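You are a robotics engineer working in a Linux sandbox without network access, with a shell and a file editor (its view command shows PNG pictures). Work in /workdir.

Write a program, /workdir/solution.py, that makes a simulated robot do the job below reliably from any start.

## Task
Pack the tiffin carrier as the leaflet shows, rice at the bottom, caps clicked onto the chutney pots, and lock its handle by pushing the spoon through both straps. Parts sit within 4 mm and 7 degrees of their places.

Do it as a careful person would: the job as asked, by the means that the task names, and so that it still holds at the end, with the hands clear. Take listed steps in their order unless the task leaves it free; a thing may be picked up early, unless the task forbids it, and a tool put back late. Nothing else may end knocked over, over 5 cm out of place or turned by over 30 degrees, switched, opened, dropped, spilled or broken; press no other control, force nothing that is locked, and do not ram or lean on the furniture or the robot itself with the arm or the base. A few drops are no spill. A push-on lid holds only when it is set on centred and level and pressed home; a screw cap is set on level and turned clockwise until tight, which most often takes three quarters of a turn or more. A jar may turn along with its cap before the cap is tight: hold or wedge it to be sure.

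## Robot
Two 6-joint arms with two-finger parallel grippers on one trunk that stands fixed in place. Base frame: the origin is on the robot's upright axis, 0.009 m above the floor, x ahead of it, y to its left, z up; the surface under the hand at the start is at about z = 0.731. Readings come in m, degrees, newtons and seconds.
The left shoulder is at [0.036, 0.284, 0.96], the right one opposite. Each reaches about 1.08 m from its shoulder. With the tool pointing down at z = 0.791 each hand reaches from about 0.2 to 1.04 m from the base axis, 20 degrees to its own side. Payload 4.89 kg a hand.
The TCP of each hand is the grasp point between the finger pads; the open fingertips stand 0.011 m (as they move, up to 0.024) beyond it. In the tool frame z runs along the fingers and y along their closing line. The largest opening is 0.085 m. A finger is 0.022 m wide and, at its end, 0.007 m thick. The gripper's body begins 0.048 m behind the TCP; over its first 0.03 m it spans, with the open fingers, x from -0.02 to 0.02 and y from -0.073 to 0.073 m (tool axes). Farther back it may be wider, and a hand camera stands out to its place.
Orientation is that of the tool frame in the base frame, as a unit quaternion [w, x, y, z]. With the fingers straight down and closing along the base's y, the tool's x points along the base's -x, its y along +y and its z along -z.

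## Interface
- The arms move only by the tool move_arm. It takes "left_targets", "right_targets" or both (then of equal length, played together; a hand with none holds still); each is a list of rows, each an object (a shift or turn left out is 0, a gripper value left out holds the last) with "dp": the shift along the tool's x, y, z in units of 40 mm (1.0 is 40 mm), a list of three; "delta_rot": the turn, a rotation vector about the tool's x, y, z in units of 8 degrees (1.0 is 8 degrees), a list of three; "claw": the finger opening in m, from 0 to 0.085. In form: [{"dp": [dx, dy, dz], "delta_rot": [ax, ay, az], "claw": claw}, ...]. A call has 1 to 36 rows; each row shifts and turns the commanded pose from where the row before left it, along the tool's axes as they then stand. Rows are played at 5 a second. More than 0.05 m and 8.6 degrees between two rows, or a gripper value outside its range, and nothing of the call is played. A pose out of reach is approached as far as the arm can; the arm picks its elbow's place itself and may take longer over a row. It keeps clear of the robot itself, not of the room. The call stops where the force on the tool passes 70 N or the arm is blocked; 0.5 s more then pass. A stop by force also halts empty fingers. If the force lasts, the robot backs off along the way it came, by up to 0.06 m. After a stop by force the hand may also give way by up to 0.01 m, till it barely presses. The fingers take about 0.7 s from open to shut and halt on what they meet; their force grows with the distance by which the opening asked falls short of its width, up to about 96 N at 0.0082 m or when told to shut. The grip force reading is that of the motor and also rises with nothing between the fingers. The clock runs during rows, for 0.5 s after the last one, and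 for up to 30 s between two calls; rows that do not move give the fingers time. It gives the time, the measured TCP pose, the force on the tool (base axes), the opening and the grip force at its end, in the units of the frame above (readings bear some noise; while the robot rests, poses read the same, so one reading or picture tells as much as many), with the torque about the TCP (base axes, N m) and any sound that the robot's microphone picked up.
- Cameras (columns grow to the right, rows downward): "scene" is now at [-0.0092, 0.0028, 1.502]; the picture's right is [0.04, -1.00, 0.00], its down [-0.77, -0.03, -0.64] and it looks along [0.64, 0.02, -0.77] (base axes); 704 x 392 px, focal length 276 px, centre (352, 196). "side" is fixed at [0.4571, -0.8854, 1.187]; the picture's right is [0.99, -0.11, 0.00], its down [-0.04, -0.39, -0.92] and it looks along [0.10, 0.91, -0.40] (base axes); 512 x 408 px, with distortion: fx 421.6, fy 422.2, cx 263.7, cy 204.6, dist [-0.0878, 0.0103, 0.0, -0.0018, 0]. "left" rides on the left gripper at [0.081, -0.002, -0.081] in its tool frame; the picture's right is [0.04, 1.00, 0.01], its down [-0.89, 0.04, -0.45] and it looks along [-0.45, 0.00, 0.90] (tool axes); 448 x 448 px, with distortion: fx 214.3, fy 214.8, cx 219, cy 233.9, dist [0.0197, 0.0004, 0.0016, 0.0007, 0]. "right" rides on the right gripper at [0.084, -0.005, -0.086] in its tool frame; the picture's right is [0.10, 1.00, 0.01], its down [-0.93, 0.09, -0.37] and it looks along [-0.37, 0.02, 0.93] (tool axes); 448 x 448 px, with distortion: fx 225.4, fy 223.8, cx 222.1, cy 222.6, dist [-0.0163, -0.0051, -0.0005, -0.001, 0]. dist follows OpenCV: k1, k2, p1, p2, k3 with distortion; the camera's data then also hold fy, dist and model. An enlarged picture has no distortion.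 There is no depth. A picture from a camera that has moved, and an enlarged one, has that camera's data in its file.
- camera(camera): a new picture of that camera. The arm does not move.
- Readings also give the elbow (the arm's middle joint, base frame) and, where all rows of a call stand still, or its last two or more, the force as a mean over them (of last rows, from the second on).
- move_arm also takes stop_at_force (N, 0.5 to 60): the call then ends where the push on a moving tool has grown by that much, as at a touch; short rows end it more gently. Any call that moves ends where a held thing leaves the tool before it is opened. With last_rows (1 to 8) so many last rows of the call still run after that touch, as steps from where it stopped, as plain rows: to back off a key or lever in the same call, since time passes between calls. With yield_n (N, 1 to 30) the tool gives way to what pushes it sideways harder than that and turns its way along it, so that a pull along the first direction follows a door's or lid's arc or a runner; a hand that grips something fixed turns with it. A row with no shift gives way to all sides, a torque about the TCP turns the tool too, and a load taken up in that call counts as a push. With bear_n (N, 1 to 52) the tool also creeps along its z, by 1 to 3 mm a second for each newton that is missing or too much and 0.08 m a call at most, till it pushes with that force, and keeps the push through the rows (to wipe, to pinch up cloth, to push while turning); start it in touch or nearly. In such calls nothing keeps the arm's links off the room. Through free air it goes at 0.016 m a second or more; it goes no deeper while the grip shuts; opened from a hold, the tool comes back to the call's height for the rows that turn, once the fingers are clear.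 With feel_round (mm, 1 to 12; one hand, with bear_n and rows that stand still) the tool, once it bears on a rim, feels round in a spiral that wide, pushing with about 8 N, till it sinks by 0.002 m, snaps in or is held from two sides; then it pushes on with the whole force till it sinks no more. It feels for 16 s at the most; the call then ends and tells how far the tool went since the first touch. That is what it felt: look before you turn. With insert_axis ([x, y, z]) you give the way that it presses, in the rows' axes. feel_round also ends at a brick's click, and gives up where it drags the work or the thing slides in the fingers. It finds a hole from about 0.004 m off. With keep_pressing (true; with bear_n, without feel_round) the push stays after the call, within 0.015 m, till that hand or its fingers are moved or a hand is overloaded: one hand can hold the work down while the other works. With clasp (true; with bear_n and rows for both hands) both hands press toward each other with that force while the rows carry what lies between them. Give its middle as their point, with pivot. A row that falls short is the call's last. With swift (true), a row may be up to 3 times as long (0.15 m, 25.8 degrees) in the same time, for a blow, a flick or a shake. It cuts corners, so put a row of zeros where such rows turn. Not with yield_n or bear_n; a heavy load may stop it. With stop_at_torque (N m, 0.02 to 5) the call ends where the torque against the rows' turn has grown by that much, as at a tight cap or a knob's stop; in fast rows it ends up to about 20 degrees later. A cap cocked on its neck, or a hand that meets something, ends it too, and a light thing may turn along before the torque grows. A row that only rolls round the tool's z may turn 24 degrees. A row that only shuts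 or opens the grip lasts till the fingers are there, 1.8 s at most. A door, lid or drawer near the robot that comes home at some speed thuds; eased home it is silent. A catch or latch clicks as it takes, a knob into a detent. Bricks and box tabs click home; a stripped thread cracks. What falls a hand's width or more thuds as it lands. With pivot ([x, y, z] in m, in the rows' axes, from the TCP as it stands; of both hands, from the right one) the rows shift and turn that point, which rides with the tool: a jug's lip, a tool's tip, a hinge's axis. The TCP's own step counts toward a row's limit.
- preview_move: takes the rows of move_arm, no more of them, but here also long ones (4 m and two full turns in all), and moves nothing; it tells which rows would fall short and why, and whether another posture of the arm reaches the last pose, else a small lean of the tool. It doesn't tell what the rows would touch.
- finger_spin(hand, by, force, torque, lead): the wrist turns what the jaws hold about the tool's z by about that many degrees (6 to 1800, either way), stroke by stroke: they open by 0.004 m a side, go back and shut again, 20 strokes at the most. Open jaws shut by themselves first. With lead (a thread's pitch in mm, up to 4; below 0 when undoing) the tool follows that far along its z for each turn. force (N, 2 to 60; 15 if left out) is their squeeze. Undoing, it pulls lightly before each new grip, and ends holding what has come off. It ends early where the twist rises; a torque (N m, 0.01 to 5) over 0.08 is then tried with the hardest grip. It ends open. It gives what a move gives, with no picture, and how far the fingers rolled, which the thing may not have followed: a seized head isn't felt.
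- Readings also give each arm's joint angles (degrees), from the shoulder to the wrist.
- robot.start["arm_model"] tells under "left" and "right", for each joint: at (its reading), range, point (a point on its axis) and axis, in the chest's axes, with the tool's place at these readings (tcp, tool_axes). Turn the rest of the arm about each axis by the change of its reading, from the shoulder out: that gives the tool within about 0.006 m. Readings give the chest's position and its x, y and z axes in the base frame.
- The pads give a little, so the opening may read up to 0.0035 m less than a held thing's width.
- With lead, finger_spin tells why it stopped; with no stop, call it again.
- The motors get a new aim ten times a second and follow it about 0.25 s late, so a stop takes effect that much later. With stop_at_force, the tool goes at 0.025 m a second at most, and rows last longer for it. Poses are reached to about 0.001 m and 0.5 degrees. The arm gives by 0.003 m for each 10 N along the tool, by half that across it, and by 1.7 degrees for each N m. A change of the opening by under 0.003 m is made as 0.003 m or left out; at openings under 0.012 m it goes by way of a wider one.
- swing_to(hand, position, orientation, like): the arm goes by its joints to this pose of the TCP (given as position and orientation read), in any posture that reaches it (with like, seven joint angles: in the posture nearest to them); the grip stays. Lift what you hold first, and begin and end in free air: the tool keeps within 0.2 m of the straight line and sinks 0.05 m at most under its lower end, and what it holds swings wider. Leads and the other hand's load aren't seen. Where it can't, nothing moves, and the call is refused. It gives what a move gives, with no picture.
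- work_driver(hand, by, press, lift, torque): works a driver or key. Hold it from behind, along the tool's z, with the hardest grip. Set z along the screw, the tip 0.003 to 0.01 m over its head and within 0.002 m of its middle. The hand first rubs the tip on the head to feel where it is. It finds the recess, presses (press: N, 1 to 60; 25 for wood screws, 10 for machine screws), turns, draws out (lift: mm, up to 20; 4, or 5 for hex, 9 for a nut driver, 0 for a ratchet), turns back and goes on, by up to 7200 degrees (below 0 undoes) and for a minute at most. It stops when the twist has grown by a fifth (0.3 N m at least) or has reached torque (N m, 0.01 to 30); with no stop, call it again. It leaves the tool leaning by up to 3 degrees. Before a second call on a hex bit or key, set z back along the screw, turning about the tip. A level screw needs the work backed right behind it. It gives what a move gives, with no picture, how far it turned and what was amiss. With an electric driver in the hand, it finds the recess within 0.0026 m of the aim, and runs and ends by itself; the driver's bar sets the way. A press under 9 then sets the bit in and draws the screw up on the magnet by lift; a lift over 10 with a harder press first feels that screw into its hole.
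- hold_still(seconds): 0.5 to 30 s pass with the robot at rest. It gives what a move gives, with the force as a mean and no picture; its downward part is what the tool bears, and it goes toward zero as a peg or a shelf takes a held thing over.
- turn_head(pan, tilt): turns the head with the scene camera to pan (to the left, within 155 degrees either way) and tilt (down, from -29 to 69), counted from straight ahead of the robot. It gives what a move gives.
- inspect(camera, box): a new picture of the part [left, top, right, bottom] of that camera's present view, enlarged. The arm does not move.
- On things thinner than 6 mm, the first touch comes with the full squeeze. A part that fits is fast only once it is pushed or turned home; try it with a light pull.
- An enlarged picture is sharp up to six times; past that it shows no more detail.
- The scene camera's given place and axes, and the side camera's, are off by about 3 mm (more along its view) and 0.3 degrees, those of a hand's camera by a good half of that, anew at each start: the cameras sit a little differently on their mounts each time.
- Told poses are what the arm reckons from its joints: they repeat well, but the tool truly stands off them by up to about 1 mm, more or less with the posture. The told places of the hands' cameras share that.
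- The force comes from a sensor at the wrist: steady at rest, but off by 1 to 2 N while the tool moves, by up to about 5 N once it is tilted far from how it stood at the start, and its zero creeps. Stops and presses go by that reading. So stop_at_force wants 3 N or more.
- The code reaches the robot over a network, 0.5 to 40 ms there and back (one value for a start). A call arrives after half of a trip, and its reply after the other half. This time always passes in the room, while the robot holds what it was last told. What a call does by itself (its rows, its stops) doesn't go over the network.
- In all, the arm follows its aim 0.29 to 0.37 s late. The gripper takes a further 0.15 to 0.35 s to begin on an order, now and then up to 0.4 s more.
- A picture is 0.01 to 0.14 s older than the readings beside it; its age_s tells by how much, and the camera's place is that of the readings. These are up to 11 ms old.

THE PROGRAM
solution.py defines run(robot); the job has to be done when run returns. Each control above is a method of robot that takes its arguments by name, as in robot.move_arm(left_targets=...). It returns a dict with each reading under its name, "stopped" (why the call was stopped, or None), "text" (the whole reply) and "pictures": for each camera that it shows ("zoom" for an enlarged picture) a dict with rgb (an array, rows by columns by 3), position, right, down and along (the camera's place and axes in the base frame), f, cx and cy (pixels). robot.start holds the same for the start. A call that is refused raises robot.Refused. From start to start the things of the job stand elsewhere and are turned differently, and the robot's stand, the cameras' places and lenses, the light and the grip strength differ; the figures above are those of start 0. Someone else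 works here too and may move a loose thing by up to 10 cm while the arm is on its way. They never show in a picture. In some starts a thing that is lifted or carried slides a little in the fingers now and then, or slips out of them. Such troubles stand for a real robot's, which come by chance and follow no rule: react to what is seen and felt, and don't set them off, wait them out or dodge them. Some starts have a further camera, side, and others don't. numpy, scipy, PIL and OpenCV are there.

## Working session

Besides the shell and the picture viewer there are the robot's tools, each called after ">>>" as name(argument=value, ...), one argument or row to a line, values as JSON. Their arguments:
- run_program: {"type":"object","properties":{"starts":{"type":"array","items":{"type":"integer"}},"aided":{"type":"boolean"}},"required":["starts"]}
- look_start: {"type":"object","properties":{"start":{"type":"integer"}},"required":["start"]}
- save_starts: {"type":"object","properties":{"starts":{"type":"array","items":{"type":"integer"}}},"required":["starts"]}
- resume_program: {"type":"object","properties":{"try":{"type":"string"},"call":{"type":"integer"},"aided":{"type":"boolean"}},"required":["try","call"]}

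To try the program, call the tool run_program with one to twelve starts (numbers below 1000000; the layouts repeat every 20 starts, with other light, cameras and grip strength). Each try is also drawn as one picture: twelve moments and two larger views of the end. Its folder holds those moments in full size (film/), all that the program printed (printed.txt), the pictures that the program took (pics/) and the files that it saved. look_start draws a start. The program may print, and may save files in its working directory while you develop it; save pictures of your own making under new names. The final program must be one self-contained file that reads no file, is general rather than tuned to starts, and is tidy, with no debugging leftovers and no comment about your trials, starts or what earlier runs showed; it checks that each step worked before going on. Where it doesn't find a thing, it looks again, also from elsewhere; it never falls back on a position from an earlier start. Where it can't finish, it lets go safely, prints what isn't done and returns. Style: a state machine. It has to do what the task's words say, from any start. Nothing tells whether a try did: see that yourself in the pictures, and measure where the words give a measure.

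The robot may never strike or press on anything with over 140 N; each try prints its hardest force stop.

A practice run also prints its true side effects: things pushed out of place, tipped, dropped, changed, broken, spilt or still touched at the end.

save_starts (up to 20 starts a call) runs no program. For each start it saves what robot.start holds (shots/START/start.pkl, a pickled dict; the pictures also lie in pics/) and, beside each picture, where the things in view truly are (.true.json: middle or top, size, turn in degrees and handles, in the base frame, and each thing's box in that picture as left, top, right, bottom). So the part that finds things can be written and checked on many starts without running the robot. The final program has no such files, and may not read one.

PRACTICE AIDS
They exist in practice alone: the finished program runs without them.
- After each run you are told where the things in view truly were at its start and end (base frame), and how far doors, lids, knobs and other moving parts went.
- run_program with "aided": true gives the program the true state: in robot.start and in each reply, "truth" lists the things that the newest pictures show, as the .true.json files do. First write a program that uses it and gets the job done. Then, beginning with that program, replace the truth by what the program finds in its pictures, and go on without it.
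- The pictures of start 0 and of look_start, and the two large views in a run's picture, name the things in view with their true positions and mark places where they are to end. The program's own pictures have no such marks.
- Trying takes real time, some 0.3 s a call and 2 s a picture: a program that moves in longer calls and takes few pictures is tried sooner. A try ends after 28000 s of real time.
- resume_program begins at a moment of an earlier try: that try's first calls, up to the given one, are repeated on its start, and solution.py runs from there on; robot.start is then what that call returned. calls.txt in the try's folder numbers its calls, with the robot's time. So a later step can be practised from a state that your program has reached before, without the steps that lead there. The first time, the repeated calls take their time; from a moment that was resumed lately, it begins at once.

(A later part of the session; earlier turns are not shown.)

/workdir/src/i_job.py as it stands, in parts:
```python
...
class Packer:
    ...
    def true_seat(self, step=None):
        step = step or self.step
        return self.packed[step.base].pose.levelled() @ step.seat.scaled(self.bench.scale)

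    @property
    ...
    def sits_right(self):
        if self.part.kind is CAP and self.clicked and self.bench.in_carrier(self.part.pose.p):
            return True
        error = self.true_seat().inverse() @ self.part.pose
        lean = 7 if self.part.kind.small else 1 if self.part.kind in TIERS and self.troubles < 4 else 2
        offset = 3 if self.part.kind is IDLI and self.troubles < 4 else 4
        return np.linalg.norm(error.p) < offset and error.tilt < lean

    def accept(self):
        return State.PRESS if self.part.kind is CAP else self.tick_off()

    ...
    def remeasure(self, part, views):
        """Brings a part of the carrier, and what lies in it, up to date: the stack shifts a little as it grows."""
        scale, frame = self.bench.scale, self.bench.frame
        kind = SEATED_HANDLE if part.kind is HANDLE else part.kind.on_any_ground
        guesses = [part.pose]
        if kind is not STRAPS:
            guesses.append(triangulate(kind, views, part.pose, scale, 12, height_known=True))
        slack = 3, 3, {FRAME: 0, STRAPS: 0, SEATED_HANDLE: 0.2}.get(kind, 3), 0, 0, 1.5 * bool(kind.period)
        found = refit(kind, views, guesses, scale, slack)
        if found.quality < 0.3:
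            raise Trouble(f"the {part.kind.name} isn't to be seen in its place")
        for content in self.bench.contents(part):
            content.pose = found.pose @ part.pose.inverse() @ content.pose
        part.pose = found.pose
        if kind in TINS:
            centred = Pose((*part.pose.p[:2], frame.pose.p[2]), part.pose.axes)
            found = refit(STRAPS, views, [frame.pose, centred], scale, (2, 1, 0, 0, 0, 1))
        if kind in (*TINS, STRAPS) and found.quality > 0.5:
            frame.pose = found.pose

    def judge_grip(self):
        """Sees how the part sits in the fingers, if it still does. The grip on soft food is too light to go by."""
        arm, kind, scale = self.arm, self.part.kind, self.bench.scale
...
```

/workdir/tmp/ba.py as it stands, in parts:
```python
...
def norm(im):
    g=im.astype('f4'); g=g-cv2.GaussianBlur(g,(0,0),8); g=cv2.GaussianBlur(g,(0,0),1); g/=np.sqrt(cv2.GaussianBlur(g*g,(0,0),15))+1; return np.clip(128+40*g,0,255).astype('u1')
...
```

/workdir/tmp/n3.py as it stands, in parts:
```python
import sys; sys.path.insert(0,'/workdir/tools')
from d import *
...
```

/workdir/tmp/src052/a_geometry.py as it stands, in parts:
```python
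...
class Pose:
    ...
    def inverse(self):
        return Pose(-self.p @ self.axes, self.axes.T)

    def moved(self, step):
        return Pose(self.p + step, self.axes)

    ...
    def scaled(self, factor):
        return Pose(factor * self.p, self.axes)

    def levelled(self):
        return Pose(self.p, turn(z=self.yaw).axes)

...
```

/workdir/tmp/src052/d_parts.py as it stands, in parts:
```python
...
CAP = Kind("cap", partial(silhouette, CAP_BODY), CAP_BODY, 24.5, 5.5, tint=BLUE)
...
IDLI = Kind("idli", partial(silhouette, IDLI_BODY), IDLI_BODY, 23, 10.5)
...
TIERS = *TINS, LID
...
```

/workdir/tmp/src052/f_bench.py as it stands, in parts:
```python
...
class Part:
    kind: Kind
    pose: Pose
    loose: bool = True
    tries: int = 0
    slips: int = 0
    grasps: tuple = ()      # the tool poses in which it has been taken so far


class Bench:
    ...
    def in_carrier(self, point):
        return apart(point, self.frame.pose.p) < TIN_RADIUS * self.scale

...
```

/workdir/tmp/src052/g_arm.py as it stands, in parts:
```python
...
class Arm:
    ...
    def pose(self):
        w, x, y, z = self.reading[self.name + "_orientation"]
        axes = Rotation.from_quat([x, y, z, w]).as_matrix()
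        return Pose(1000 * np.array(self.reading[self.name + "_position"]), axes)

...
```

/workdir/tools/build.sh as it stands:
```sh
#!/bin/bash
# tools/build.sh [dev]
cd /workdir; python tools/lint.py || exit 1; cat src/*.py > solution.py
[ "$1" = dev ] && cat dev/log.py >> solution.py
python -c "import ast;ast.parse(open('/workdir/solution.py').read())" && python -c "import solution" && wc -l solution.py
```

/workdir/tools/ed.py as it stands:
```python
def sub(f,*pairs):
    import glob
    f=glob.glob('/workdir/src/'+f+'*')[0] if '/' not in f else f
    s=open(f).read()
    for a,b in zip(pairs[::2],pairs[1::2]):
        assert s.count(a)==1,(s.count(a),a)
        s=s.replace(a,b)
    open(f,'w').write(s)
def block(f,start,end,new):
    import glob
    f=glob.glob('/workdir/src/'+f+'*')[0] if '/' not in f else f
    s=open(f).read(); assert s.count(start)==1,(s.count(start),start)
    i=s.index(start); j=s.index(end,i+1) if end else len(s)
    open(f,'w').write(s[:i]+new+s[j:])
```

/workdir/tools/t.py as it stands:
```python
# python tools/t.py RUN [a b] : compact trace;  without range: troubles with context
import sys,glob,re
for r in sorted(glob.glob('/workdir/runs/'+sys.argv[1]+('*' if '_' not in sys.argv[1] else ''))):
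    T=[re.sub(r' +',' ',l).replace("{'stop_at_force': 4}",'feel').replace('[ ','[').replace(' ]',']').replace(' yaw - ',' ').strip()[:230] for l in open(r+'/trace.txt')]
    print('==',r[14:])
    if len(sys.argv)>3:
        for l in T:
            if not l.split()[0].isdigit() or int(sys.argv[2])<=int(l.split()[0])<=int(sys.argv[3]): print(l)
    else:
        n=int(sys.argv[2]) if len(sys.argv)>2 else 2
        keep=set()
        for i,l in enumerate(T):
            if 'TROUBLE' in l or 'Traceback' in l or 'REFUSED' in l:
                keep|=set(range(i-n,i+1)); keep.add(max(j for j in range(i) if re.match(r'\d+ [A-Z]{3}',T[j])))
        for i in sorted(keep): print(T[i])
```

```bash
cd /workdir && rm -rf tmp/src054 && cp -r src tmp/src054 && cat > tmp/p3.py <<'EOF'
import sys; sys.path.insert(0,'/workdir/tools')
from ed import *
sub('i_',
'''        step = step or self.step
        return self.packed[step.base].pose.levelled() @ step.seat.scaled(self.bench.scale)
''','''        """A step's seat, drawn a little towards the frame's axis so that the tiers' small offsets don't add up."""
        step = step or self.step
        base = self.packed[step.base]
        return base.pose.levelled().moved(-np.clip(base.off_axis / 2, -1, 1)) @ step.seat.scaled(self.bench.scale)
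''',
'''            frame.pose = found.pose

''','''            frame.pose = found.pose
            part.off_axis = (part.off_axis + (part.pose.p - frame.pose.p) * (1, 1, 0)) / 2

''',
'''        offset = 3 if self.part.kind is IDLI and self.troubles < 4 else 4
''','''        offset = 2.8 + 0.5 * max(self.troubles - 2, 0) if self.part.kind is IDLI and self.troubles < 6 else 4.5
''')
sub('f_','''    grasps: tuple = ()      # the tool poses in which it has been taken so far
''','''    grasps: tuple = ()      # the tool poses in which it has been taken so far
    off_axis: np.ndarray = field(default_factory=lambda: np.zeros(3))   # of a stacked tin: how far from the frame's
''')
EOF
python tmp/p3.py; grep -n -A10 "def sits_right" src/i_job.py
```

```text
402:    def sits_right(self):
403-        if self.part.kind is CAP and self.clicked and self.bench.in_carrier(self.part.pose.p):
404-            return True
405-        error = self.true_seat().inverse() @ self.part.pose
406-        lean = 7 if self.part.kind.small else 1 if self.part.kind in TIERS and self.troubles < 4 else 2
407-        offset = 2.8 + 0.5 * max(self.troubles - 2, 0) if self.part.kind is IDLI and self.troubles < 6 else 4.5
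408-        return np.linalg.norm(error.p) < offset and error.tilt < lean
409-
410-    def accept(self):
411-        return State.PRESS if self.part.kind is CAP else self.tick_off()
412-
```

```bash
cd /workdir && cat > tmp/p4.py <<'EOF'
import sys; sys.path.insert(0,'/workdir/tools')
from ed import *
block('i_','    def sits_right(self):','    def accept(self):','''    def sits_right(self):
        """Whether the part lies in its seat. A near miss counts only after some tries at putting it right."""
        kind, strict = self.part.kind, self.troubles < 4
        if kind is CAP and self.clicked and self.bench.in_carrier(self.part.pose.p):
            return True
        error, offset = self.true_seat().inverse() @ self.part.pose, 4
        if kind is IDLI:    # it has play in its quarter, and can be nudged only sideways
            offset = 2.6 if strict and abs(error.p[1]) > 1.6 else 5
        lean = 7 if kind.small else 1 if kind in TIERS and strict else 2
        return np.linalg.norm(error.p) < offset and error.tilt < lean

''')
EOF
python tmp/p4.py; bash tools/build.sh dev
```

```text
2303 solution.py
```

>>> run_program(
  starts=[200,201,202,203,204,205,206,207,208,209],
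  aided=true,
)

```text
start 200: the program ran to its end; ended at 1231 s after 661 calls; force stops 0; side effects: none; picture: runs/055_start200/film.png
truly, at the start (base frame, m): lemon rice tin middle [0.543, 0.198, 0.765], turned 90.0 degrees; quartered tiffin tin middle [0.547, -0.185, 0.765], turned 28.0 degrees; green lined tiffin tin middle [0.72, 0.209, 0.765], turned 128.0 degrees; small idli middle [0.508, -0.338, 0.753], turned -135.0 degrees; small idli middle [0.495, 0.426, 0.742], turned -145.0 degrees; small idli middle [0.628, 0.367, 0.753], turned -174.0 degrees; small idli middle [0.783, 0.385, 0.749], turned 54.0 degrees; chutney pot middle [0.68, 0.393, 0.756], turned 78.0 degrees; laddu middle [0.62, 0.148, 0.758], turned 24.0 degrees; chutney pot middle [0.681, -0.281, 0.756], turned -163.0 degrees; laddu middle [0.646, -0.071, 0.758], turned -7.0 degrees; tiffin lid middle [0.711, -0.173, 0.751], turned -32.0 degrees; tiffin carrier handle middle [0.578, 0.012, 0.77], turned -68.0 degrees; long locking spoon middle [0.511, 0.021, 0.755], turned -88.0 degrees; blue pot cap middle [0.616, -0.292, 0.748], turned 21.0 degrees; blue pot cap middle [0.801, -0.325, 0.744], turned -15.0 degrees
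truly, at the end (base frame, m): lemon rice tin middle [0.698, 0.031, 0.769], turned 92.0 degrees; quartered tiffin tin middle [0.698, 0.029, 0.812], turned 93.0 degrees; green lined tiffin tin middle [0.696, 0.03, 0.855], turned 92.0 degrees; small idli middle [0.671, 0.056, 0.804], turned -15.0 degrees; small idli middle [0.72, 0.059, 0.804], turned -175.0 degrees; small idli middle [0.724, 0.006, 0.804], turned -86.0 degrees; small idli middle [0.673, 0.004, 0.804], turned -54.0 degrees; chutney pot middle [0.666, 0.029, 0.849], turned 141.0 degrees; laddu middle [0.698, -0.009, 0.852], turned 11.0 degrees; chutney pot middle [0.729, 0.032, 0.849], turned -86.0 degrees; laddu middle [0.697, 0.069, 0.852], turned 68.0 degrees; tiffin lid middle [0.697, 0.031, 0.883], turned -15.0 degrees; tiffin carrier handle middle [0.697, 0.032, 0.92], turned 92.0 degrees; long locking spoon middle [0.698, 0.013, 0.898], turned -88.0 degrees; blue pot cap middle [0.729, 0.032, 0.862], turned 10.0 degrees; blue pot cap middle [0.666, 0.029, 0.862], turned 19.0 degrees
The tiffin carrier is packed and locked.
real 1104 s, cpu 67 s, calls 662

start 201: the program ran to its end; ended at 1265 s after 658 calls; force stops 0; side effects: none; picture: runs/055_start201/film.png
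truly, at the start (base frame, m): lemon rice tin middle [0.649, 0.208, 0.783], turned -71.0 degrees; quartered tiffin tin middle [0.457, 0.22, 0.783], turned -168.0 degrees; green lined tiffin tin middle [0.485, -0.179, 0.783], turned 122.0 degrees; small idli middle [0.61, -0.339, 0.77], turned -23.0 degrees; small idli middle [0.509, 0.429, 0.758], turned -26.0 degrees; small idli middle [0.425, 0.43, 0.758], turned 83.0 degrees; small idli middle [0.656, 0.356, 0.77], turned -153.0 degrees; chutney pot middle [0.426, -0.288, 0.773], turned 44.0 degrees; laddu middle [0.459, 0.322, 0.775], turned 148.0 degrees; chutney pot middle [0.406, 0.328, 0.773], turned -51.0 degrees; laddu middle [0.55, -0.11, 0.775], turned 137.0 degrees; tiffin lid middle [0.648, -0.151, 0.768], turned -67.0 degrees; tiffin carrier handle middle [0.503, 0.027, 0.787], turned 101.0 degrees; long locking spoon middle [0.434, 0.004, 0.772], turned -87.0 degrees; blue pot cap middle [0.526, -0.343, 0.764], turned 69.0 degrees; blue pot cap middle [0.759, -0.3, 0.759], turned 166.0 degrees
truly, at the end (base frame, m): lemon rice tin middle [0.628, 0.017, 0.787], turned -87.0 degrees; quartered tiffin tin middle [0.628, 0.017, 0.831], turned -88.0 degrees; green lined tiffin tin middle [0.628, 0.017, 0.876], turned 92.0 degrees; small idli middle [0.6, 0.045, 0.823], turned -37.0 degrees; small idli middle [0.654, 0.046, 0.823], turned -59.0 degrees; small idli middle [0.653, -0.008, 0.823], turned 114.0 degrees; small idli middle [0.6, -0.01, 0.823], turned 29.0 degrees; chutney pot middle [0.662, 0.018, 0.87], turned 136.0 degrees; laddu middle [0.63, -0.025, 0.873], turned 137.0 degrees; chutney pot middle [0.595, 0.016, 0.87], turned -4.0 degrees; tiffin lid middle [0.628, 0.017, 0.906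], turned -35.0 degrees; tiffin carrier handle middle [0.627, 0.017, 0.944], turned 92.0 degrees; long locking spoon middle [0.628, -0.001, 0.921], turned -88.0 degrees; blue pot cap middle [0.662, 0.018, 0.884], turned 71.0 degrees; blue pot cap middle [0.595, 0.016, 0.884], turned 168.0 degrees
The tiffin carrier is packed and locked.
real 1123 s, cpu 59 s, calls 659

start 202: the program ran to its end; ended at 1225 s after 670 calls; force stops 0; side effects: none; picture: runs/055_start202/film.png
truly, at the start (base frame, m): lemon rice tin middle [0.495, 0.153, 0.768], turned 82.0 degrees; quartered tiffin tin middle [0.475, -0.233, 0.768], turned 64.0 degrees; green lined tiffin tin middle [0.668, 0.16, 0.768], turned 144.0 degrees; small idli middle [0.442, 0.345, 0.756], turned -31.0 degrees; small idli middle [0.527, 0.361, 0.75], turned -15.0 degrees; small idli middle [0.635, 0.369, 0.745], turned -146.0 degrees; small idli middle [0.727, 0.318, 0.756], turned 69.0 degrees; chutney pot middle [0.439, -0.348, 0.759], turned 17.0 degrees; laddu middle [0.58, 0.091, 0.761], turned 0.0 degrees; chutney pot middle [0.579, -0.336, 0.759], turned -58.0 degrees; laddu middle [0.573, -0.129, 0.761], turned -75.0 degrees; tiffin lid middle [0.642, -0.212, 0.754], turned -21.0 degrees; tiffin carrier handle middle [0.517, -0.04, 0.772], turned 105.0 degrees; long locking spoon middle [0.45, -0.019, 0.758], turned -93.0 degrees; blue pot cap middle [0.52, -0.345, 0.751], turned 137.0 degrees; blue pot cap middle [0.774, -0.371, 0.739], turned -42.0 degrees
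truly, at the end (base frame, m): lemon rice tin middle [0.633, -0.028, 0.772], turned 87.0 degrees; quartered tiffin tin middle [0.634, -0.03, 0.815], turned 87.0 degrees; green lined tiffin tin middle [0.634, -0.029, 0.858], turned 87.0 degrees; small idli middle [0.658, -0.057, 0.806], turned 12.0 degrees; small idli middle [0.607, -0.053, 0.806], turned 170.0 degrees; small idli middle [0.661, -0.005, 0.806], turned -180.0 degrees; small idli middle [0.608, -0.002, 0.806], turned 139.0 degrees; chutney pot middle [0.666, -0.03, 0.852], turned -30.0 degrees; laddu middle [0.632, -0.068, 0.854], turned -19.0 degrees; chutney pot middle [0.603, -0.027, 0.852], turned -29.0 degrees; laddu middle [0.635, 0.009, 0.854], turned -77.0 degrees; tiffin lid middle [0.633, -0.03, 0.886], turned -24.0 degrees; tiffin carrier handle middle [0.632, -0.031, 0.922], turned 87.0 degrees; long locking spoon middle [0.632, -0.048, 0.9], turned -93.0 degrees; blue pot cap middle [0.603, -0.027, 0.865], turned -167.0 degrees; blue pot cap middle [0.666, -0.03, 0.865], turned -106.0 degrees
pot 2: it slipped
The tiffin carrier is packed and locked.
real 1084 s, cpu 64 s, calls 671

start 203: the program ran to its end; ended at 1253 s after 660 calls; force stops 0; side effects: none; picture: runs/055_start203/film.png
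truly, at the start (base frame, m): lemon rice tin middle [0.48, 0.201, 0.774], turned -151.0 degrees; quartered tiffin tin middle [0.641, 0.242, 0.774], turned -109.0 degrees; green lined tiffin tin middle [0.511, -0.198, 0.774], turned 35.0 degrees; small idli middle [0.659, -0.3, 0.761], turned 7.0 degrees; small idli middle [0.469, 0.424, 0.749], turned 97.0 degrees; small idli middle [0.584, 0.422, 0.754], turned 77.0 degrees; small idli middle [0.731, 0.39, 0.749], turned 34.0 degrees; chutney pot middle [0.461, -0.324, 0.764], turned 85.0 degrees; laddu middle [0.56, 0.111, 0.766], turned 169.0 degrees; chutney pot middle [0.406, 0.358, 0.764], turned 147.0 degrees; laddu middle [0.397, 0.034, 0.755], turned -111.0 degrees; tiffin lid middle [0.673, -0.174, 0.759], turned 82.0 degrees; tiffin carrier handle middle [0.508, 0.005, 0.778], turned -89.0 degrees; long locking spoon middle [0.462, 0.012, 0.763], turned -87.0 degrees; blue pot cap middle [0.574, -0.292, 0.756], turned 33.0 degrees; blue pot cap middle [0.797, -0.379, 0.744], turned -91.0 degrees
truly, at the end (base frame, m): lemon rice tin middle [0.641, 0.032, 0.777], turned -85.0 degrees; quartered tiffin tin middle [0.642, 0.033, 0.821], turned -85.0 degrees; green lined tiffin tin middle [0.643, 0.032, 0.864], turned 95.0 degrees; small idli middle [0.667, 0.063, 0.812], turned -78.0 degrees; small idli middle [0.669, 0.011, 0.812], turned 153.0 degrees; small idli middle [0.619, 0.005, 0.812], turned -110.0 degrees; small idli middle [0.614, 0.058, 0.812], turned -10.0 degrees; chutney pot middle [0.675, 0.034, 0.859], turned 31.0 degrees; laddu middle [0.639, 0.073, 0.861], turned -51.0 degrees; chutney pot middle [0.609, 0.029, 0.859], turned -163.0 degrees; laddu middle [0.646, -0.009, 0.861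], turned -18.0 degrees; tiffin lid middle [0.643, 0.031, 0.893], turned 116.0 degrees; tiffin carrier handle middle [0.642, 0.03, 0.93], turned -85.0 degrees; long locking spoon middle [0.642, 0.013, 0.908], turned -85.0 degrees; blue pot cap middle [0.609, 0.029, 0.872], turned 68.0 degrees; blue pot cap middle [0.675, 0.034, 0.872], turned -71.0 degrees
The tiffin carrier is packed and locked.
real 1130 s, cpu 60 s, calls 661

start 204: the program ran to its end; ended at 1274 s after 677 calls; force stops 0; side effects: none; picture: runs/055_start204/film.png
truly, at the start (base frame, m): lemon rice tin middle [0.57, 0.215, 0.777], turned -141.0 degrees; quartered tiffin tin middle [0.521, -0.196, 0.777], turned -20.0 degrees; green lined tiffin tin middle [0.747, 0.207, 0.777], turned -19.0 degrees; small idli middle [0.509, 0.352, 0.764], turned 118.0 degrees; small idli middle [0.636, 0.413, 0.757], turned 74.0 degrees; small idli middle [0.705, 0.381, 0.764], turned -6.0 degrees; small idli middle [0.821, 0.31, 0.764], turned -93.0 degrees; chutney pot middle [0.467, -0.305, 0.767], turned -5.0 degrees; laddu middle [0.584, 0.323, 0.769], turned 13.0 degrees; chutney pot middle [0.626, -0.362, 0.767], turned 163.0 degrees; laddu middle [0.614, -0.068, 0.769], turned -96.0 degrees; tiffin lid middle [0.687, -0.224, 0.762], turned -166.0 degrees; tiffin carrier handle middle [0.566, -0.007, 0.781], turned 74.0 degrees; long locking spoon middle [0.506, 0.026, 0.767], turned -91.0 degrees; blue pot cap middle [0.547, -0.303, 0.759], turned -21.0 degrees; blue pot cap middle [0.706, -0.359, 0.759], turned -122.0 degrees
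truly, at the end (base frame, m): lemon rice tin middle [0.696, 0.003, 0.781], turned -95.0 degrees; quartered tiffin tin middle [0.697, 0.003, 0.825], turned -95.0 degrees; green lined tiffin tin middle [0.697, 0.004, 0.869], turned -95.0 degrees; small idli middle [0.719, -0.024, 0.816], turned 145.0 degrees; small idli middle [0.667, -0.02, 0.816], turned 170.0 degrees; small idli middle [0.726, 0.027, 0.816], turned -57.0 degrees; small idli middle [0.673, 0.033, 0.816], turned 6.0 degrees; chutney pot middle [0.729, 0.001, 0.863], turned 110.0 degrees; laddu middle [0.693, -0.038, 0.866], turned -6.0 degrees; chutney pot middle [0.664, 0.005, 0.863], turned -111.0 degrees; laddu middle [0.701, 0.044, 0.866], turned -9.0 degrees; tiffin lid middle [0.697, 0.004, 0.899], turned -141.0 degrees; tiffin carrier handle middle [0.696, 0.003, 0.936], turned 84.0 degrees; long locking spoon middle [0.694, -0.014, 0.913], turned -95.0 degrees; blue pot cap middle [0.664, 0.005, 0.877], turned -11.0 degrees; blue pot cap middle [0.729, 0.001, 0.877], turned -112.0 degrees
idli 4: it doesn't sit right
The tiffin carrier is packed and locked.
real 1117 s, cpu 61 s, calls 678

start 205: the program ran to its end; ended at 1394 s after 754 calls; force stops 0; side effects: none; picture: runs/055_start205/film.png
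truly, at the start (base frame, m): lemon rice tin middle [0.478, -0.23, 0.771], turned -167.0 degrees; quartered tiffin tin middle [0.69, 0.156, 0.771], turned -160.0 degrees; green lined tiffin tin middle [0.521, 0.187, 0.771], turned 151.0 degrees; small idli middle [0.46, 0.279, 0.758], turned -97.0 degrees; small idli middle [0.583, 0.382, 0.747], turned -90.0 degrees; small idli middle [0.65, 0.372, 0.747], turned 112.0 degrees; small idli middle [0.803, 0.289, 0.75], turned -109.0 degrees; chutney pot middle [0.434, -0.382, 0.761], turned 151.0 degrees; laddu middle [0.582, 0.078, 0.763], turned -25.0 degrees; chutney pot middle [0.593, -0.386, 0.761], turned 23.0 degrees; laddu middle [0.554, -0.15, 0.763], turned -151.0 degrees; tiffin lid middle [0.639, -0.237, 0.756], turned -1.0 degrees; tiffin carrier handle middle [0.509, -0.052, 0.775], turned 80.0 degrees; long locking spoon middle [0.464, -0.021, 0.761], turned -96.0 degrees; blue pot cap middle [0.5, -0.341, 0.753], turned -93.0 degrees; blue pot cap middle [0.766, -0.412, 0.741], turned -167.0 degrees
truly, at the end (base frame, m): lemon rice tin middle [0.651, -0.038, 0.775], turned -97.0 degrees; quartered tiffin tin middle [0.653, -0.039, 0.819], turned -97.0 degrees; green lined tiffin tin middle [0.652, -0.04, 0.863], turned 83.0 degrees; small idli middle [0.674, -0.066, 0.81], turned -85.0 degrees; small idli middle [0.683, -0.016, 0.81], turned -127.0 degrees; small idli middle [0.63, -0.008, 0.81], turned 150.0 degrees; small idli middle [0.623, -0.063, 0.81], turned -68.0 degrees; chutney pot middle [0.685, -0.044, 0.857], turned 114.0 degrees; laddu middle [0.658, -0.001, 0.86], turned 149.0 degrees; chutney pot middle [0.62, -0.038, 0.857], turned 126.0 degrees; laddu middle [0.647, -0.08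, 0.86], turned -64.0 degrees; tiffin lid middle [0.652, -0.04, 0.892], turned 20.0 degrees; tiffin carrier handle middle [0.652, -0.038, 0.93], turned 83.0 degrees; long locking spoon middle [0.65, -0.056, 0.907], turned -97.0 degrees; blue pot cap middle [0.62, -0.038, 0.87], turned -37.0 degrees; blue pot cap middle [0.685, -0.044, 0.87], turned -24.0 degrees
pot 2: it slipped
pot 2: it slipped
lid: it slipped out of the fingers
lid: it doesn't come free
lid: it doesn't come free
The tiffin carrier is packed and locked.
real 1234 s, cpu 71 s, calls 755

start 206: the program ran to its end; ended at 1292 s after 669 calls; force stops 0; side effects: none; picture: runs/055_start206/film.png
truly, at the start (base frame, m): lemon rice tin middle [0.552, -0.161, 0.781], turned 86.0 degrees; quartered tiffin tin middle [0.733, 0.249, 0.781], turned -160.0 degrees; green lined tiffin tin middle [0.558, 0.243, 0.781], turned -35.0 degrees; small idli middle [0.63, 0.436, 0.756], turned 140.0 degrees; small idli middle [0.483, 0.35, 0.768], turned -149.0 degrees; small idli middle [0.787, 0.368, 0.768], turned -2.0 degrees; small idli middle [0.771, 0.438, 0.756], turned 101.0 degrees; chutney pot middle [0.516, -0.282, 0.771], turned 149.0 degrees; laddu middle [0.659, 0.115, 0.773], turned -91.0 degrees; chutney pot middle [0.695, -0.337, 0.771], turned 130.0 degrees; laddu middle [0.621, -0.072, 0.773], turned -172.0 degrees; tiffin lid middle [0.711, -0.177, 0.766], turned 114.0 degrees; tiffin carrier handle middle [0.591, 0.045, 0.785], turned 90.0 degrees; long locking spoon middle [0.516, 0.028, 0.77], turned -88.0 degrees; blue pot cap middle [0.589, -0.282, 0.763], turned 75.0 degrees; blue pot cap middle [0.896, -0.221, 0.751], turned 75.0 degrees
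truly, at the end (base frame, m): lemon rice tin middle [0.711, 0.027, 0.785], turned 89.0 degrees; quartered tiffin tin middle [0.711, 0.026, 0.829], turned -90.0 degrees; green lined tiffin tin middle [0.71, 0.026, 0.873], turned -90.0 degrees; small idli middle [0.737, 0.055, 0.82], turned 108.0 degrees; small idli middle [0.737, 0.001, 0.82], turned 32.0 degrees; small idli middle [0.684, 0.051, 0.82], turned 69.0 degrees; small idli middle [0.683, -0.001, 0.82], turned 53.0 degrees; chutney pot middle [0.742, 0.025, 0.867], turned 119.0 degrees; laddu middle [0.709, 0.066, 0.87], turned 56.0 degrees; chutney pot middle [0.677, 0.025, 0.867], turned -170.0 degrees; laddu middle [0.709, -0.015, 0.87], turned 22.0 degrees; tiffin lid middle [0.711, 0.027, 0.902], turned 129.0 degrees; tiffin carrier handle middle [0.71, 0.026, 0.94], turned 90.0 degrees; long locking spoon middle [0.71, 0.008, 0.917], turned -91.0 degrees; blue pot cap middle [0.677, 0.025, 0.88], turned 76.0 degrees; blue pot cap middle [0.742, 0.025, 0.88], turned 45.0 degrees
idli 2: it doesn't sit right
The tiffin carrier is packed and locked.
real 1102 s, cpu 63 s, calls 670

start 207: the program ran to its end; ended at 1270 s after 680 calls; force stops 0; side effects: none; picture: runs/055_start207/film.png
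truly, at the start (base frame, m): lemon rice tin middle [0.668, 0.177, 0.772], turned 48.0 degrees; quartered tiffin tin middle [0.538, -0.248, 0.772], turned -88.0 degrees; green lined tiffin tin middle [0.5, 0.172, 0.772], turned 95.0 degrees; small idli middle [0.742, 0.369, 0.758], turned 52.0 degrees; small idli middle [0.607, 0.345, 0.758], turned -39.0 degrees; small idli middle [0.45, 0.336, 0.758], turned -90.0 degrees; small idli middle [0.496, -0.352, 0.758], turned 84.0 degrees; chutney pot middle [0.579, 0.293, 0.761], turned 8.0 degrees; laddu middle [0.584, 0.076, 0.764], turned -22.0 degrees; chutney pot middle [0.708, -0.352, 0.761], turned 81.0 degrees; laddu middle [0.61, -0.113, 0.764], turned 94.0 degrees; tiffin lid middle [0.721, -0.229, 0.756], turned -24.0 degrees; tiffin carrier handle middle [0.534, -0.027, 0.776], turned 109.0 degrees; long locking spoon middle [0.487, -0.035, 0.761], turned -82.0 degrees; blue pot cap middle [0.556, -0.379, 0.753], turned 20.0 degrees; blue pot cap middle [0.876, -0.273, 0.741], turned 13.0 degrees
truly, at the end (base frame, m): lemon rice tin middle [0.678, -0.026, 0.776], turned 90.0 degrees; quartered tiffin tin middle [0.679, -0.025, 0.822], turned -90.0 degrees; green lined tiffin tin middle [0.679, -0.024, 0.867], turned 91.0 degrees; small idli middle [0.706, 0.004, 0.813], turned -7.0 degrees; small idli middle [0.651, -0.054, 0.813], turned -38.0 degrees; small idli middle [0.705, -0.05, 0.813], turned -19.0 degrees; small idli middle [0.652, 0.004, 0.813], turned 56.0 degrees; chutney pot middle [0.645, -0.026, 0.861], turned -97.0 degrees; laddu middle [0.678, 0.016, 0.864], turned 56.0 degrees; chutney pot middle [0.714, -0.025, 0.861], turned 141.0 degrees; laddu middle [0.679, -0.067, 0.864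], turned -40.0 degrees; tiffin lid middle [0.679, -0.026, 0.898], turned -11.0 degrees; tiffin carrier handle middle [0.678, -0.026, 0.937], turned 90.0 degrees; long locking spoon middle [0.679, -0.044, 0.913], turned -90.0 degrees; blue pot cap middle [0.645, -0.026, 0.875], turned 66.0 degrees; blue pot cap middle [0.714, -0.025, 0.875], turned 119.0 degrees
The tiffin carrier is packed and locked.
real 1134 s, cpu 63 s, calls 681

start 208: the program ran to its end; ended at 1237 s after 669 calls; force stops 0; side effects: none; picture: runs/055_start208/film.png
truly, at the start (base frame, m): lemon rice tin middle [0.457, -0.111, 0.78], turned 111.0 degrees; quartered tiffin tin middle [0.419, 0.287, 0.78], turned -82.0 degrees; green lined tiffin tin middle [0.621, 0.332, 0.78], turned 129.0 degrees; small idli middle [0.437, 0.509, 0.756], turned -81.0 degrees; small idli middle [0.5, 0.474, 0.767], turned -115.0 degrees; small idli middle [0.615, 0.515, 0.756], turned -40.0 degrees; small idli middle [0.436, -0.269, 0.767], turned -30.0 degrees; chutney pot middle [0.422, 0.41, 0.77], turned 77.0 degrees; laddu middle [0.554, 0.204, 0.772], turned -47.0 degrees; chutney pot middle [0.625, -0.204, 0.77], turned -133.0 degrees; laddu middle [0.552, 0.009, 0.772], turned -86.0 degrees; tiffin lid middle [0.621, -0.068, 0.765], turned -53.0 degrees; tiffin carrier handle middle [0.471, 0.087, 0.784], turned -83.0 degrees; long locking spoon middle [0.418, 0.096, 0.77], turned -86.0 degrees; blue pot cap middle [0.505, -0.22, 0.762], turned -160.0 degrees; blue pot cap middle [0.69, -0.317, 0.751], turned -21.0 degrees
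truly, at the end (base frame, m): lemon rice tin middle [0.606, 0.111, 0.784], turned 94.0 degrees; quartered tiffin tin middle [0.605, 0.112, 0.827], turned -86.0 degrees; green lined tiffin tin middle [0.604, 0.114, 0.871], turned 95.0 degrees; small idli middle [0.576, 0.137, 0.819], turned 145.0 degrees; small idli middle [0.631, 0.09, 0.819], turned -85.0 degrees; small idli middle [0.581, 0.082, 0.819], turned -85.0 degrees; small idli middle [0.629, 0.142, 0.819], turned -162.0 degrees; chutney pot middle [0.574, 0.11, 0.865], turned 126.0 degrees; laddu middle [0.601, 0.154, 0.867], turned -88.0 degrees; chutney pot middle [0.637, 0.116, 0.865], turned -84.0 degrees; laddu middle [0.607, 0.073, 0.867], turned 100.0 degrees; tiffin lid middle [0.605, 0.113, 0.9], turned -32.0 degrees; tiffin carrier handle middle [0.605, 0.111, 0.936], turned -86.0 degrees; long locking spoon middle [0.606, 0.093, 0.914], turned -86.0 degrees; blue pot cap middle [0.574, 0.11, 0.878], turned -170.0 degrees; blue pot cap middle [0.637, 0.116, 0.878], turned 28.0 degrees
The tiffin carrier is packed and locked.
real 1132 s, cpu 63 s, calls 670

start 209: the program ran to its end; ended at 1356 s after 686 calls; force stops 0; side effects: none; picture: runs/055_start209/film.png
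truly, at the start (base frame, m): lemon rice tin middle [0.668, 0.2, 0.776], turned -122.0 degrees; quartered tiffin tin middle [0.61, -0.234, 0.776], turned 163.0 degrees; green lined tiffin tin middle [0.831, 0.16, 0.776], turned -172.0 degrees; small idli middle [0.639, 0.365, 0.762], turned 137.0 degrees; small idli middle [0.798, 0.281, 0.762], turned 35.0 degrees; small idli middle [0.751, 0.346, 0.762], turned 59.0 degrees; small idli middle [0.578, -0.34, 0.762], turned -49.0 degrees; chutney pot middle [0.88, 0.331, 0.765], turned 35.0 degrees; laddu middle [0.716, 0.071, 0.768], turned -99.0 degrees; chutney pot middle [0.731, -0.396, 0.765], turned -110.0 degrees; laddu middle [0.707, -0.125, 0.768], turned -119.0 degrees; tiffin lid middle [0.802, -0.258, 0.76], turned 147.0 degrees; tiffin carrier handle middle [0.668, 0.032, 0.78], turned -75.0 degrees; long locking spoon middle [0.601, -0.023, 0.765], turned -94.0 degrees; blue pot cap middle [0.643, -0.39, 0.757], turned 178.0 degrees; blue pot cap middle [0.926, -0.359, 0.745], turned 169.0 degrees
truly, at the end (base frame, m): lemon rice tin middle [0.803, -0.043, 0.78], turned -96.0 degrees; quartered tiffin tin middle [0.801, -0.043, 0.826], turned 84.0 degrees; green lined tiffin tin middle [0.802, -0.044, 0.871], turned -96.0 degrees; small idli middle [0.823, -0.072, 0.817], turned -58.0 degrees; small idli middle [0.832, -0.018, 0.817], turned 149.0 degrees; small idli middle [0.777, -0.011, 0.817], turned 142.0 degrees; small idli middle [0.77, -0.068, 0.817], turned 19.0 degrees; chutney pot middle [0.77, -0.04, 0.865], turned -123.0 degrees; laddu middle [0.796, -0.085, 0.868], turned 149.0 degrees; chutney pot middle [0.836, -0.047, 0.865], turned -177.0 degrees; laddu middle [0.807, 0.001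, 0.868], turned -35.0 degrees; tiffin lid middle [0.8, -0.043, 0.902], turned 156.0 degrees; tiffin carrier handle middle [0.802, -0.043, 0.94], turned -96.0 degrees; long locking spoon middle [0.799, -0.061, 0.917], turned -96.0 degrees; blue pot cap middle [0.836, -0.047, 0.879], turned 172.0 degrees; blue pot cap middle [0.77, -0.04, 0.879], turned 147.0 degrees
rice tin: it has moved
The tiffin carrier is packed and locked.
real 1166 s, cpu 64 s, calls 687
```

```bash
cd /workdir; cp -r src tmp/src055; python tools/g.py 055; python tools/e.py 055 | tail -8
```

```text
055_start200 rice -0.5,-0.5 quar -2.5,-0.4 idli 0.3/2.5/0.7/1.0 gree -1.4,1.6 pot 1.4/0.6 ladd 2.2/1.3 lid -0.5,0.5 spoo -1.6,0.1  MAX 2.5
055_start201 rice -0.0,-0.5 quar -0.0,-0.5 idli 2.3/1.2/2.7/2.1 gree -0.0,-0.5 pot 1.7/0.6 ladd 1.8/1.6 lid -0.0,-0.5 spoo -0.3,0.3  MAX 2.7
055_start202 rice 1.5,-0.4 quar -0.4,-1.5 idli 1.1/1.9/1.4/0.4 gree 0.6,-1.5 pot 2.3/2.2 ladd 1.5/0.5 lid -0.5,-0.5 spoo -1.5,-0.5  MAX 2.3
055_start203 rice 1.0,0.4 quar 1.9,-0.7 idli 3.9/4.0/2.8/3.3 gree 0.9,-1.6 pot 1.6/1.0 ladd 2.9/1.3 lid -0.1,-1.5 spoo -0.7,1.1  MAX 4.0
055_start204 rice 0.0,0.0 quar 0.1,-1.0 idli 2.3/1.0/0.9/1.3 gree 1.1,-0.9 pot 1.3/1.2 ladd 1.5/1.7 lid 1.1,-0.9 spoo 0.4,0.4  MAX 2.3
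055_start205 rice -0.1,0.5 quar -0.8,-1.6 idli 1.6/2.2/1.6/2.2 gree -1.9,-0.7 pot 2.5/4.0 ladd 3.0/2.6 lid -1.9,-0.7 spoo -0.6,-0.7  MAX 4.0
055_start206 rice 0.5,-0.5 quar -0.5,-0.5 idli 2.2/1.3/2.3/1.4 gree -0.5,0.5 pot 1.5/2.1 ladd 1.9/2.0 lid 0.5,-0.5 spoo -1.0,0.3  MAX 2.3
055_start207 rice 0.0,0.0 quar 1.0,-1.0 idli 2.5/0.7/3.6/2.9 gree 2.0,-1.0 pot 0.6/2.6 ladd 0.7/1.1 lid 0.0,-1.0 spoo 0.2,-1.0  MAX 3.6
055_start208 rice -0.0,-0.5 quar 1.0,0.4 idli 2.5/3.9/1.2/3.2 gree 3.1,1.3 pot 1.2/2.8 ladd 4.4/1.6 lid 2.0,0.4 spoo -0.8,0.8  MAX 4.4
055_start209 rice 0.1,-0.5 quar -0.2,1.5 idli 4.2/0.9/2.0/2.3 gree -1.0,0.4 pot 1.1/0.5 ladd 2.4/2.9 lid -0.3,2.5 spoo -0.1,1.6  MAX 4.2
rice tin 10 [0.5 1.2 1.5 1.6] mean [ 0.2 -0.2] sd [0.6 0.4]
quartered tin 10 [1.5 2.1 2.4 2.5] mean [-0.  -0.5] sd [1.2 0.9]
idli 40 [2.1 3.6 4.  4.2] mean [1.  0.1] sd [1.5 1.4]
green tin 10 [1.7 2.3 3.1 3.4] mean [ 0.3 -0.2] sd [1.5 1.1]
pot 20 [1.5 2.6 3.3 4. ] mean [-0.2 -0.7] sd [1.4 1. ]
laddu 20 [1.7 2.9 3.6 4.4] mean [ 0.  -0.1] sd [1.8 1.1]
lid 10 [1.2 2.1 2.4 2.5] mean [ 0.  -0.2] sd [1.  1.1]
spoon 10 [1.1 1.6 1.6 1.6] mean [-0.6  0.2] sd [0.6 0.8]
quartered tin 10 [1.4 2.2 2.2 2.2]
idli 40 [1.6 2.9 3.2 3.8]
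green tin 10 [1.7 2.4 3.2 3.6]
pot 20 [1.2 2.1 2.1 2.1]
laddu 20 [1.6 2.3 3.1 4. ]
lid 10 [1.7 2.3 2.8 3. ]
handle 10 [1.  2.3 2.9 3.2]
spoon 10 [0.9 1.6 2.  2.1]
```

```bash
cd /workdir && a=$(grep -m1 "LOOK lid" runs/055_start205/trace.txt | awk '{print $1}'); b=$(grep -m1 "LOOK handle" runs/055_start205/trace.txt | awk '{print $1}'); python tools/t.py 055_start205 $((a+4)) $b | cut -c1-170
```

```text
== 055_start205
587 #147 look lid q 0.79 [638.6 -237.2 748.2] d [-0. -0.3 0.3] yaw -0.0 tilt 0.0 | err [-0.4 -0.2 1.2] tilt* 0
587 PLAN lid
587 cost 0.24 [638.6 -237.2 781.1] yaw -0 pitch -0.0 roll 0.0 way [0. 0. 45.] cpu 0.1
587 TAKE lid right
590 #148 take lid q 0.89 [638.3 -237. 748.] d [-0.3 0.1 -0.2] yaw -0.0 tilt 0.0 | err [-0.7 -0. 1.] tilt* 0
591 r feel [638.2 -236.9 812.2] F [0.6, -0.3, -0.1] w 58.4 g 0.1
592 r feel [638. -237. 781.] F [0.2, -0.3, -0.5] w 58.4 g 0.1
593 r claw 49.9 [638. -236.9 781.] F [0.2, -0.5, -0.1] w 50.4 g 0.1
594 r claw 42.6 [637.9 -237.1 781.5] F [0.5, -0.9, 0.5] w 48.9 g 66.3
595 r {'stop_at_force': 5} [637.7 -236.8 825.9] F [-0.1, 0.1, -1.7] w 48.9 g 65.9
596 #149 measure_load lid q 0.86 [638.4 -237. 792.7] d [0.3 -0.3 0.3] yaw 0.1 tilt 0.4 | err [-0.6 -0.1 0.7] tilt* 1
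597 AIM lid
602 #150 measure_load lid q 0.87 [730.2 -55.6 961.5] d [-0.6 -0.1 -0.2] yaw 23.8 tilt 0.3 | err [-0.7 -0.6 0.5] tilt* 0
602 #151 remeasure green tin q 0.51 [651.3 -37.9 838.9] d [-0.2 -0.1 0.3] yaw 83.7 tilt 0.0 | err [0.3 -0.9 -0.1] yaw -0.3 tilt* 0
602 #152 remeasure straps q 0.61 [651. -37.4 747.8] d [-0.4 0.3 0.] yaw 83.8 tilt 0.0
602 cost 0.12 [651. -37.4 917.1] yaw 24 pitch 0.1 roll -0.3 way [-0.1 0.3 49.4] cpu 0.3
602 PLACE lid
604 r feel [651.3 -37.7 967.3] F [0.1, -0.4, -1.5] w 48.9 g 65.5
605 r feel [651.1 -37.7 966.9] F [-0.1, -0.3, -1.4] w 48.9 g 66.2
606 #153 measure_load lid q 0.84 [651.7 -38.2 933.7] d [0.3 -0.2 0.2] yaw 23.8 tilt 0.4 | err [-0.4 -0.2 0.7] tilt* 0
608 r feel [651.1 -37.8 922.7] F [-0.8, 0.6, 3.7] w 42.8 g 0.5 TOUCH
609 r feel [651.3 -37.8 922.7] F [0.0, 1.1, 0.7] w 42.8 g 0.0 TOUCH
611 #154 measure_load lid q 0.74 [652.7 -41.4 885.2] d [1.7 -3.9 -7.1] yaw 23.8 tilt 2.2 | err [-1.4 -0.1 2.2] tilt* 0
612 r [650.4 -36.9 925.3] F [0.0, 0.3, 0.0] w 42.8 g 0.1
613 r [650.4 -36.9 925.4] F [0.1, 0.4, 0.0] w 42.8 g 0.1
613 !! TROUBLE it slipped out of the fingers
613 RECOVER lid
614 #155 measure_load lid q 0.77 [652.9 -41.5 884.8] d [0.2 0. -0.4] yaw 23.8 tilt 1.8 | err [-1.2 -0.2 1.8] tilt* 0
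615 r [650.4 -36.9 925.4] F [0.2, 0.3, 0.0] w 42.8 g 0.1
616 r [650.4 -36.9 925.4] F [0.1, 0.2, -0.1] w 42.8 g 0.0
617 r claw 58.6 [650.4 -36.9 925.4] F [-0.1, 0.4, -0.3] w 58.8 g 0.0
619 LOOK lid right
623 #156 look lid q 0.69 [653.4 -41.6 883.7] d [0.5 -0.2 0.] yaw 23.8 tilt 0.0 | err [-0.6 -0.6 0.7] tilt* 0
623 #157 look handle q 0.74 [509. -52.7 748.4] d [-0.7 0.1 -0.2] yaw 79.5 tilt 5.6 | err [2.7 -1.2 1.3] yaw -0.5 tilt* 0
623 PLAN lid
623 cost 0.24 [653.4 -41.6 916.6] yaw 114 pitch -0.0 roll 0.0 way [0. 0. 45.] cpu 0.1
623 TAKE lid right
626 #158 take lid q 0.88 [654.2 -41.9 883.7] d [0.8 -0.3 0.] yaw 23.8 tilt 0.0 | err [0.2 -0.9 0.7] tilt* 0
627 r feel [653.9 -41.6 948.1] F [0.1, -0.1, -0.7] w 58.8 g 0.0
628 r feel [654. -41.4 916.4] F [0.5, 0.0, -0.5] w 58.8 g 0.1
629 r claw 49.7 [654. -41.4 916.4] F [0.1, 0.0, -0.5] w 50.0 g 0.0
630 r claw 42.4 [654. -41.4 916.6] F [0.1, 0.1, -0.2] w 48.4 g 80.4
631 r {'stop_at_force': 5} [653.9 -41.3 916.9] F [-1.4, -0.4, 0.5] w 48.4 g 80.2 TOUCH
632 r {'stop_at_force': 5} [653.7 -41.3 917.2] F [-1.2, 0.6, -0.6] w 48.4 g 80.7 TOUCH
633 r claw 58.6 [653.6 -41.3 917.2] F [-0.4, 0.6, -0.7] w 59.2 g 0.0
633 !! TROUBLE it doesn't come free
633 RECOVER lid
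634 LOOK lid right
638 #159 look lid q 0.74 [653.4 -41.3 883.8] d [-0.8 0.6 0.1] yaw 23.8 tilt 0.0 | err [-0.6 -0.3 -0.2] tilt* 0
638 #160 look handle q 0.72 [509.4 -52.6 749.] d [0.4 0.1 0.6] yaw 79.6 tilt 5.1 | err [2.9 -0.8 1.9] yaw -0.4 tilt* 0
638 PLAN lid
638 cost 0.25 [653.4 -41.3 916.7] yaw 84 pitch -0.0 roll 0.0 way [0. 0. 45.] cpu 0.1
638 TAKE lid right
641 #161 take lid q 0.87 [653.8 -41.9 884.1] d [0.4 -0.6 0.3] yaw 23.8 tilt 0.0 | err [-0.2 -0.9 0.1] tilt* 0
642 r feel [653.9 -41.8 948.5] F [-0.4, -0.2, -0.4] w 59.2 g 0.1
643 r feel [653.4 -41.5 917.2] F [0.3, -0.1, -0.5] w 59.2 g 0.1
644 r claw 49.7 [653.3 -41.5 917.2] F [0.1, -0.1, -0.8] w 50.0 g 0.0
645 r claw 42.4 [653.5 -41.5 917.4] F [0.0, 0.0, -0.4] w 48.4 g 74.0
646 r {'stop_at_force': 5} [653.3 -41.4 917.5] F [0.6, -0.1, -0.6] w 48.4 g 73.5 TOUCH
647 r {'stop_at_force': 5} [653.2 -41.4 917.6] F [0.8, -0.6, -0.3] w 48.4 g 73.7 TOUCH
648 r claw 58.6 [653.3 -41.4 917.6] F [0.0, -0.2, -0.3] w 59.2 g 0.1
648 !! TROUBLE it doesn't come free
648 RECOVER lid
649 LOOK lid right
653 #162 look lid q 0.74 [653. -41.4 883.8] d [-0.8 0.5 0.1] yaw 23.8 tilt 0.0 | err [-0. -0.4 -0.2] tilt* 0
653 #163 look handle q 0.74 [509.1 -52.5 748.4] d [-0.3 0.1 -0.7] yaw 79.6 tilt 5.3 | err [2.6 -0.8 1.2] yaw -0.4 tilt* 0
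653 PLAN lid
653 cost 0.26 [653. -41.4 916.7] yaw 54 pitch -0.0 roll 0.0 way [0. 0. 45.] cpu 0.2
653 TAKE lid right
656 #164 take lid q 0.77 [653.1 -41.8 884.3] d [0.1 -0.5 0.5] yaw 23.8 tilt 0.0 | err [0.1 -0.8 0.3] tilt* 0
657 r feel [652.8 -42.3 948.5] F [0.5, 0.0, -0.7] w 59.2 g 0.1
658 r feel [652.3 -42.3 916.9] F [0.8, 0.4, -0.2] w 59.2 g 0.0
659 r claw 49.7 [652.3 -42.3 916.9] F [1.1, 0.5, -0.3] w 50.0 g 0.2
660 r claw 42.4 [652.3 -42.3 917.1] F [1.1, 0.6, 0.1] w 48.9 g 83.4
661 r {'stop_at_force': 5} [652.2 -42.3 917.] F [-0.4, -0.5, -0.5] w 48.9 g 82.8 TOUCH
662 r {'stop_at_force': 5} [653.1 -41.1 962.4] F [0.1, -0.3, -2.3] w 48.9 g 83.0
663 #165 measure_load lid q 0.85 [653.6 -41.1 929.5] d [0.1 -0.7 -0.2] yaw 23.7 tilt 0.2 | err [-0.4 -1.1 0.5] tilt* 0
664 AIM lid
669 #166 measure_load lid q 0.84 [729.3 -13.9 961.8] d [-0. 0.3 0.] yaw 23.7 tilt 0.1 | err [-0.7 -0.9 0.8] tilt* 0
669 #167 remeasure green tin q 0.40 [651.9 -41. 838.6] d [0.7 -3.1 -0.3] yaw 84.9 tilt 0.0 | err [-0.1 -1. -0.4] yaw 1.9 tilt* 0
669 #168 remeasure straps q 0.23 [651.6 -38.6 747.8] d [0.6 -1.1 0.] yaw 82.9 tilt 0.0
669 cost 0.12 [651.3 -41.2 916.2] yaw 55 pitch 0.1 roll 0.1 way [-0.8 3.5 49.7] cpu 0.2
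669 PLACE lid
671 r feel [651.3 -37.7 966.2] F [0.5, 0.0, -1.8] w 48.9 g 83.5
672 r feel [650.2 -37.7 965.8] F [0.8, 0.2, -1.6] w 48.9 g 83.7
673 #169 measure_load lid q 0.84 [650.8 -37.4 932.7] d [0.1 -0. -0.2] yaw 25.2 tilt 0.3 | err [-0.2 -1.4 0.7] tilt* 0
676 r feel [650.8 -40.8 916.9] F [0.1, -0.3, -1.0] w 48.9 g 82.8 TOUCH
677 r claw 58.6 [650.7 -40.7 917.] F [0.1, 0.3, -0.8] w 58.4 g 0.0
679 CHECK lid
683 #170 check lid q 0.76 [651.5 -40. 883.5] d [-0.3 0.9 0.1] yaw 84.9 tilt 0.0 | err [-0.5 -0. 0.5] tilt* 0
683 LOOK handle right
```

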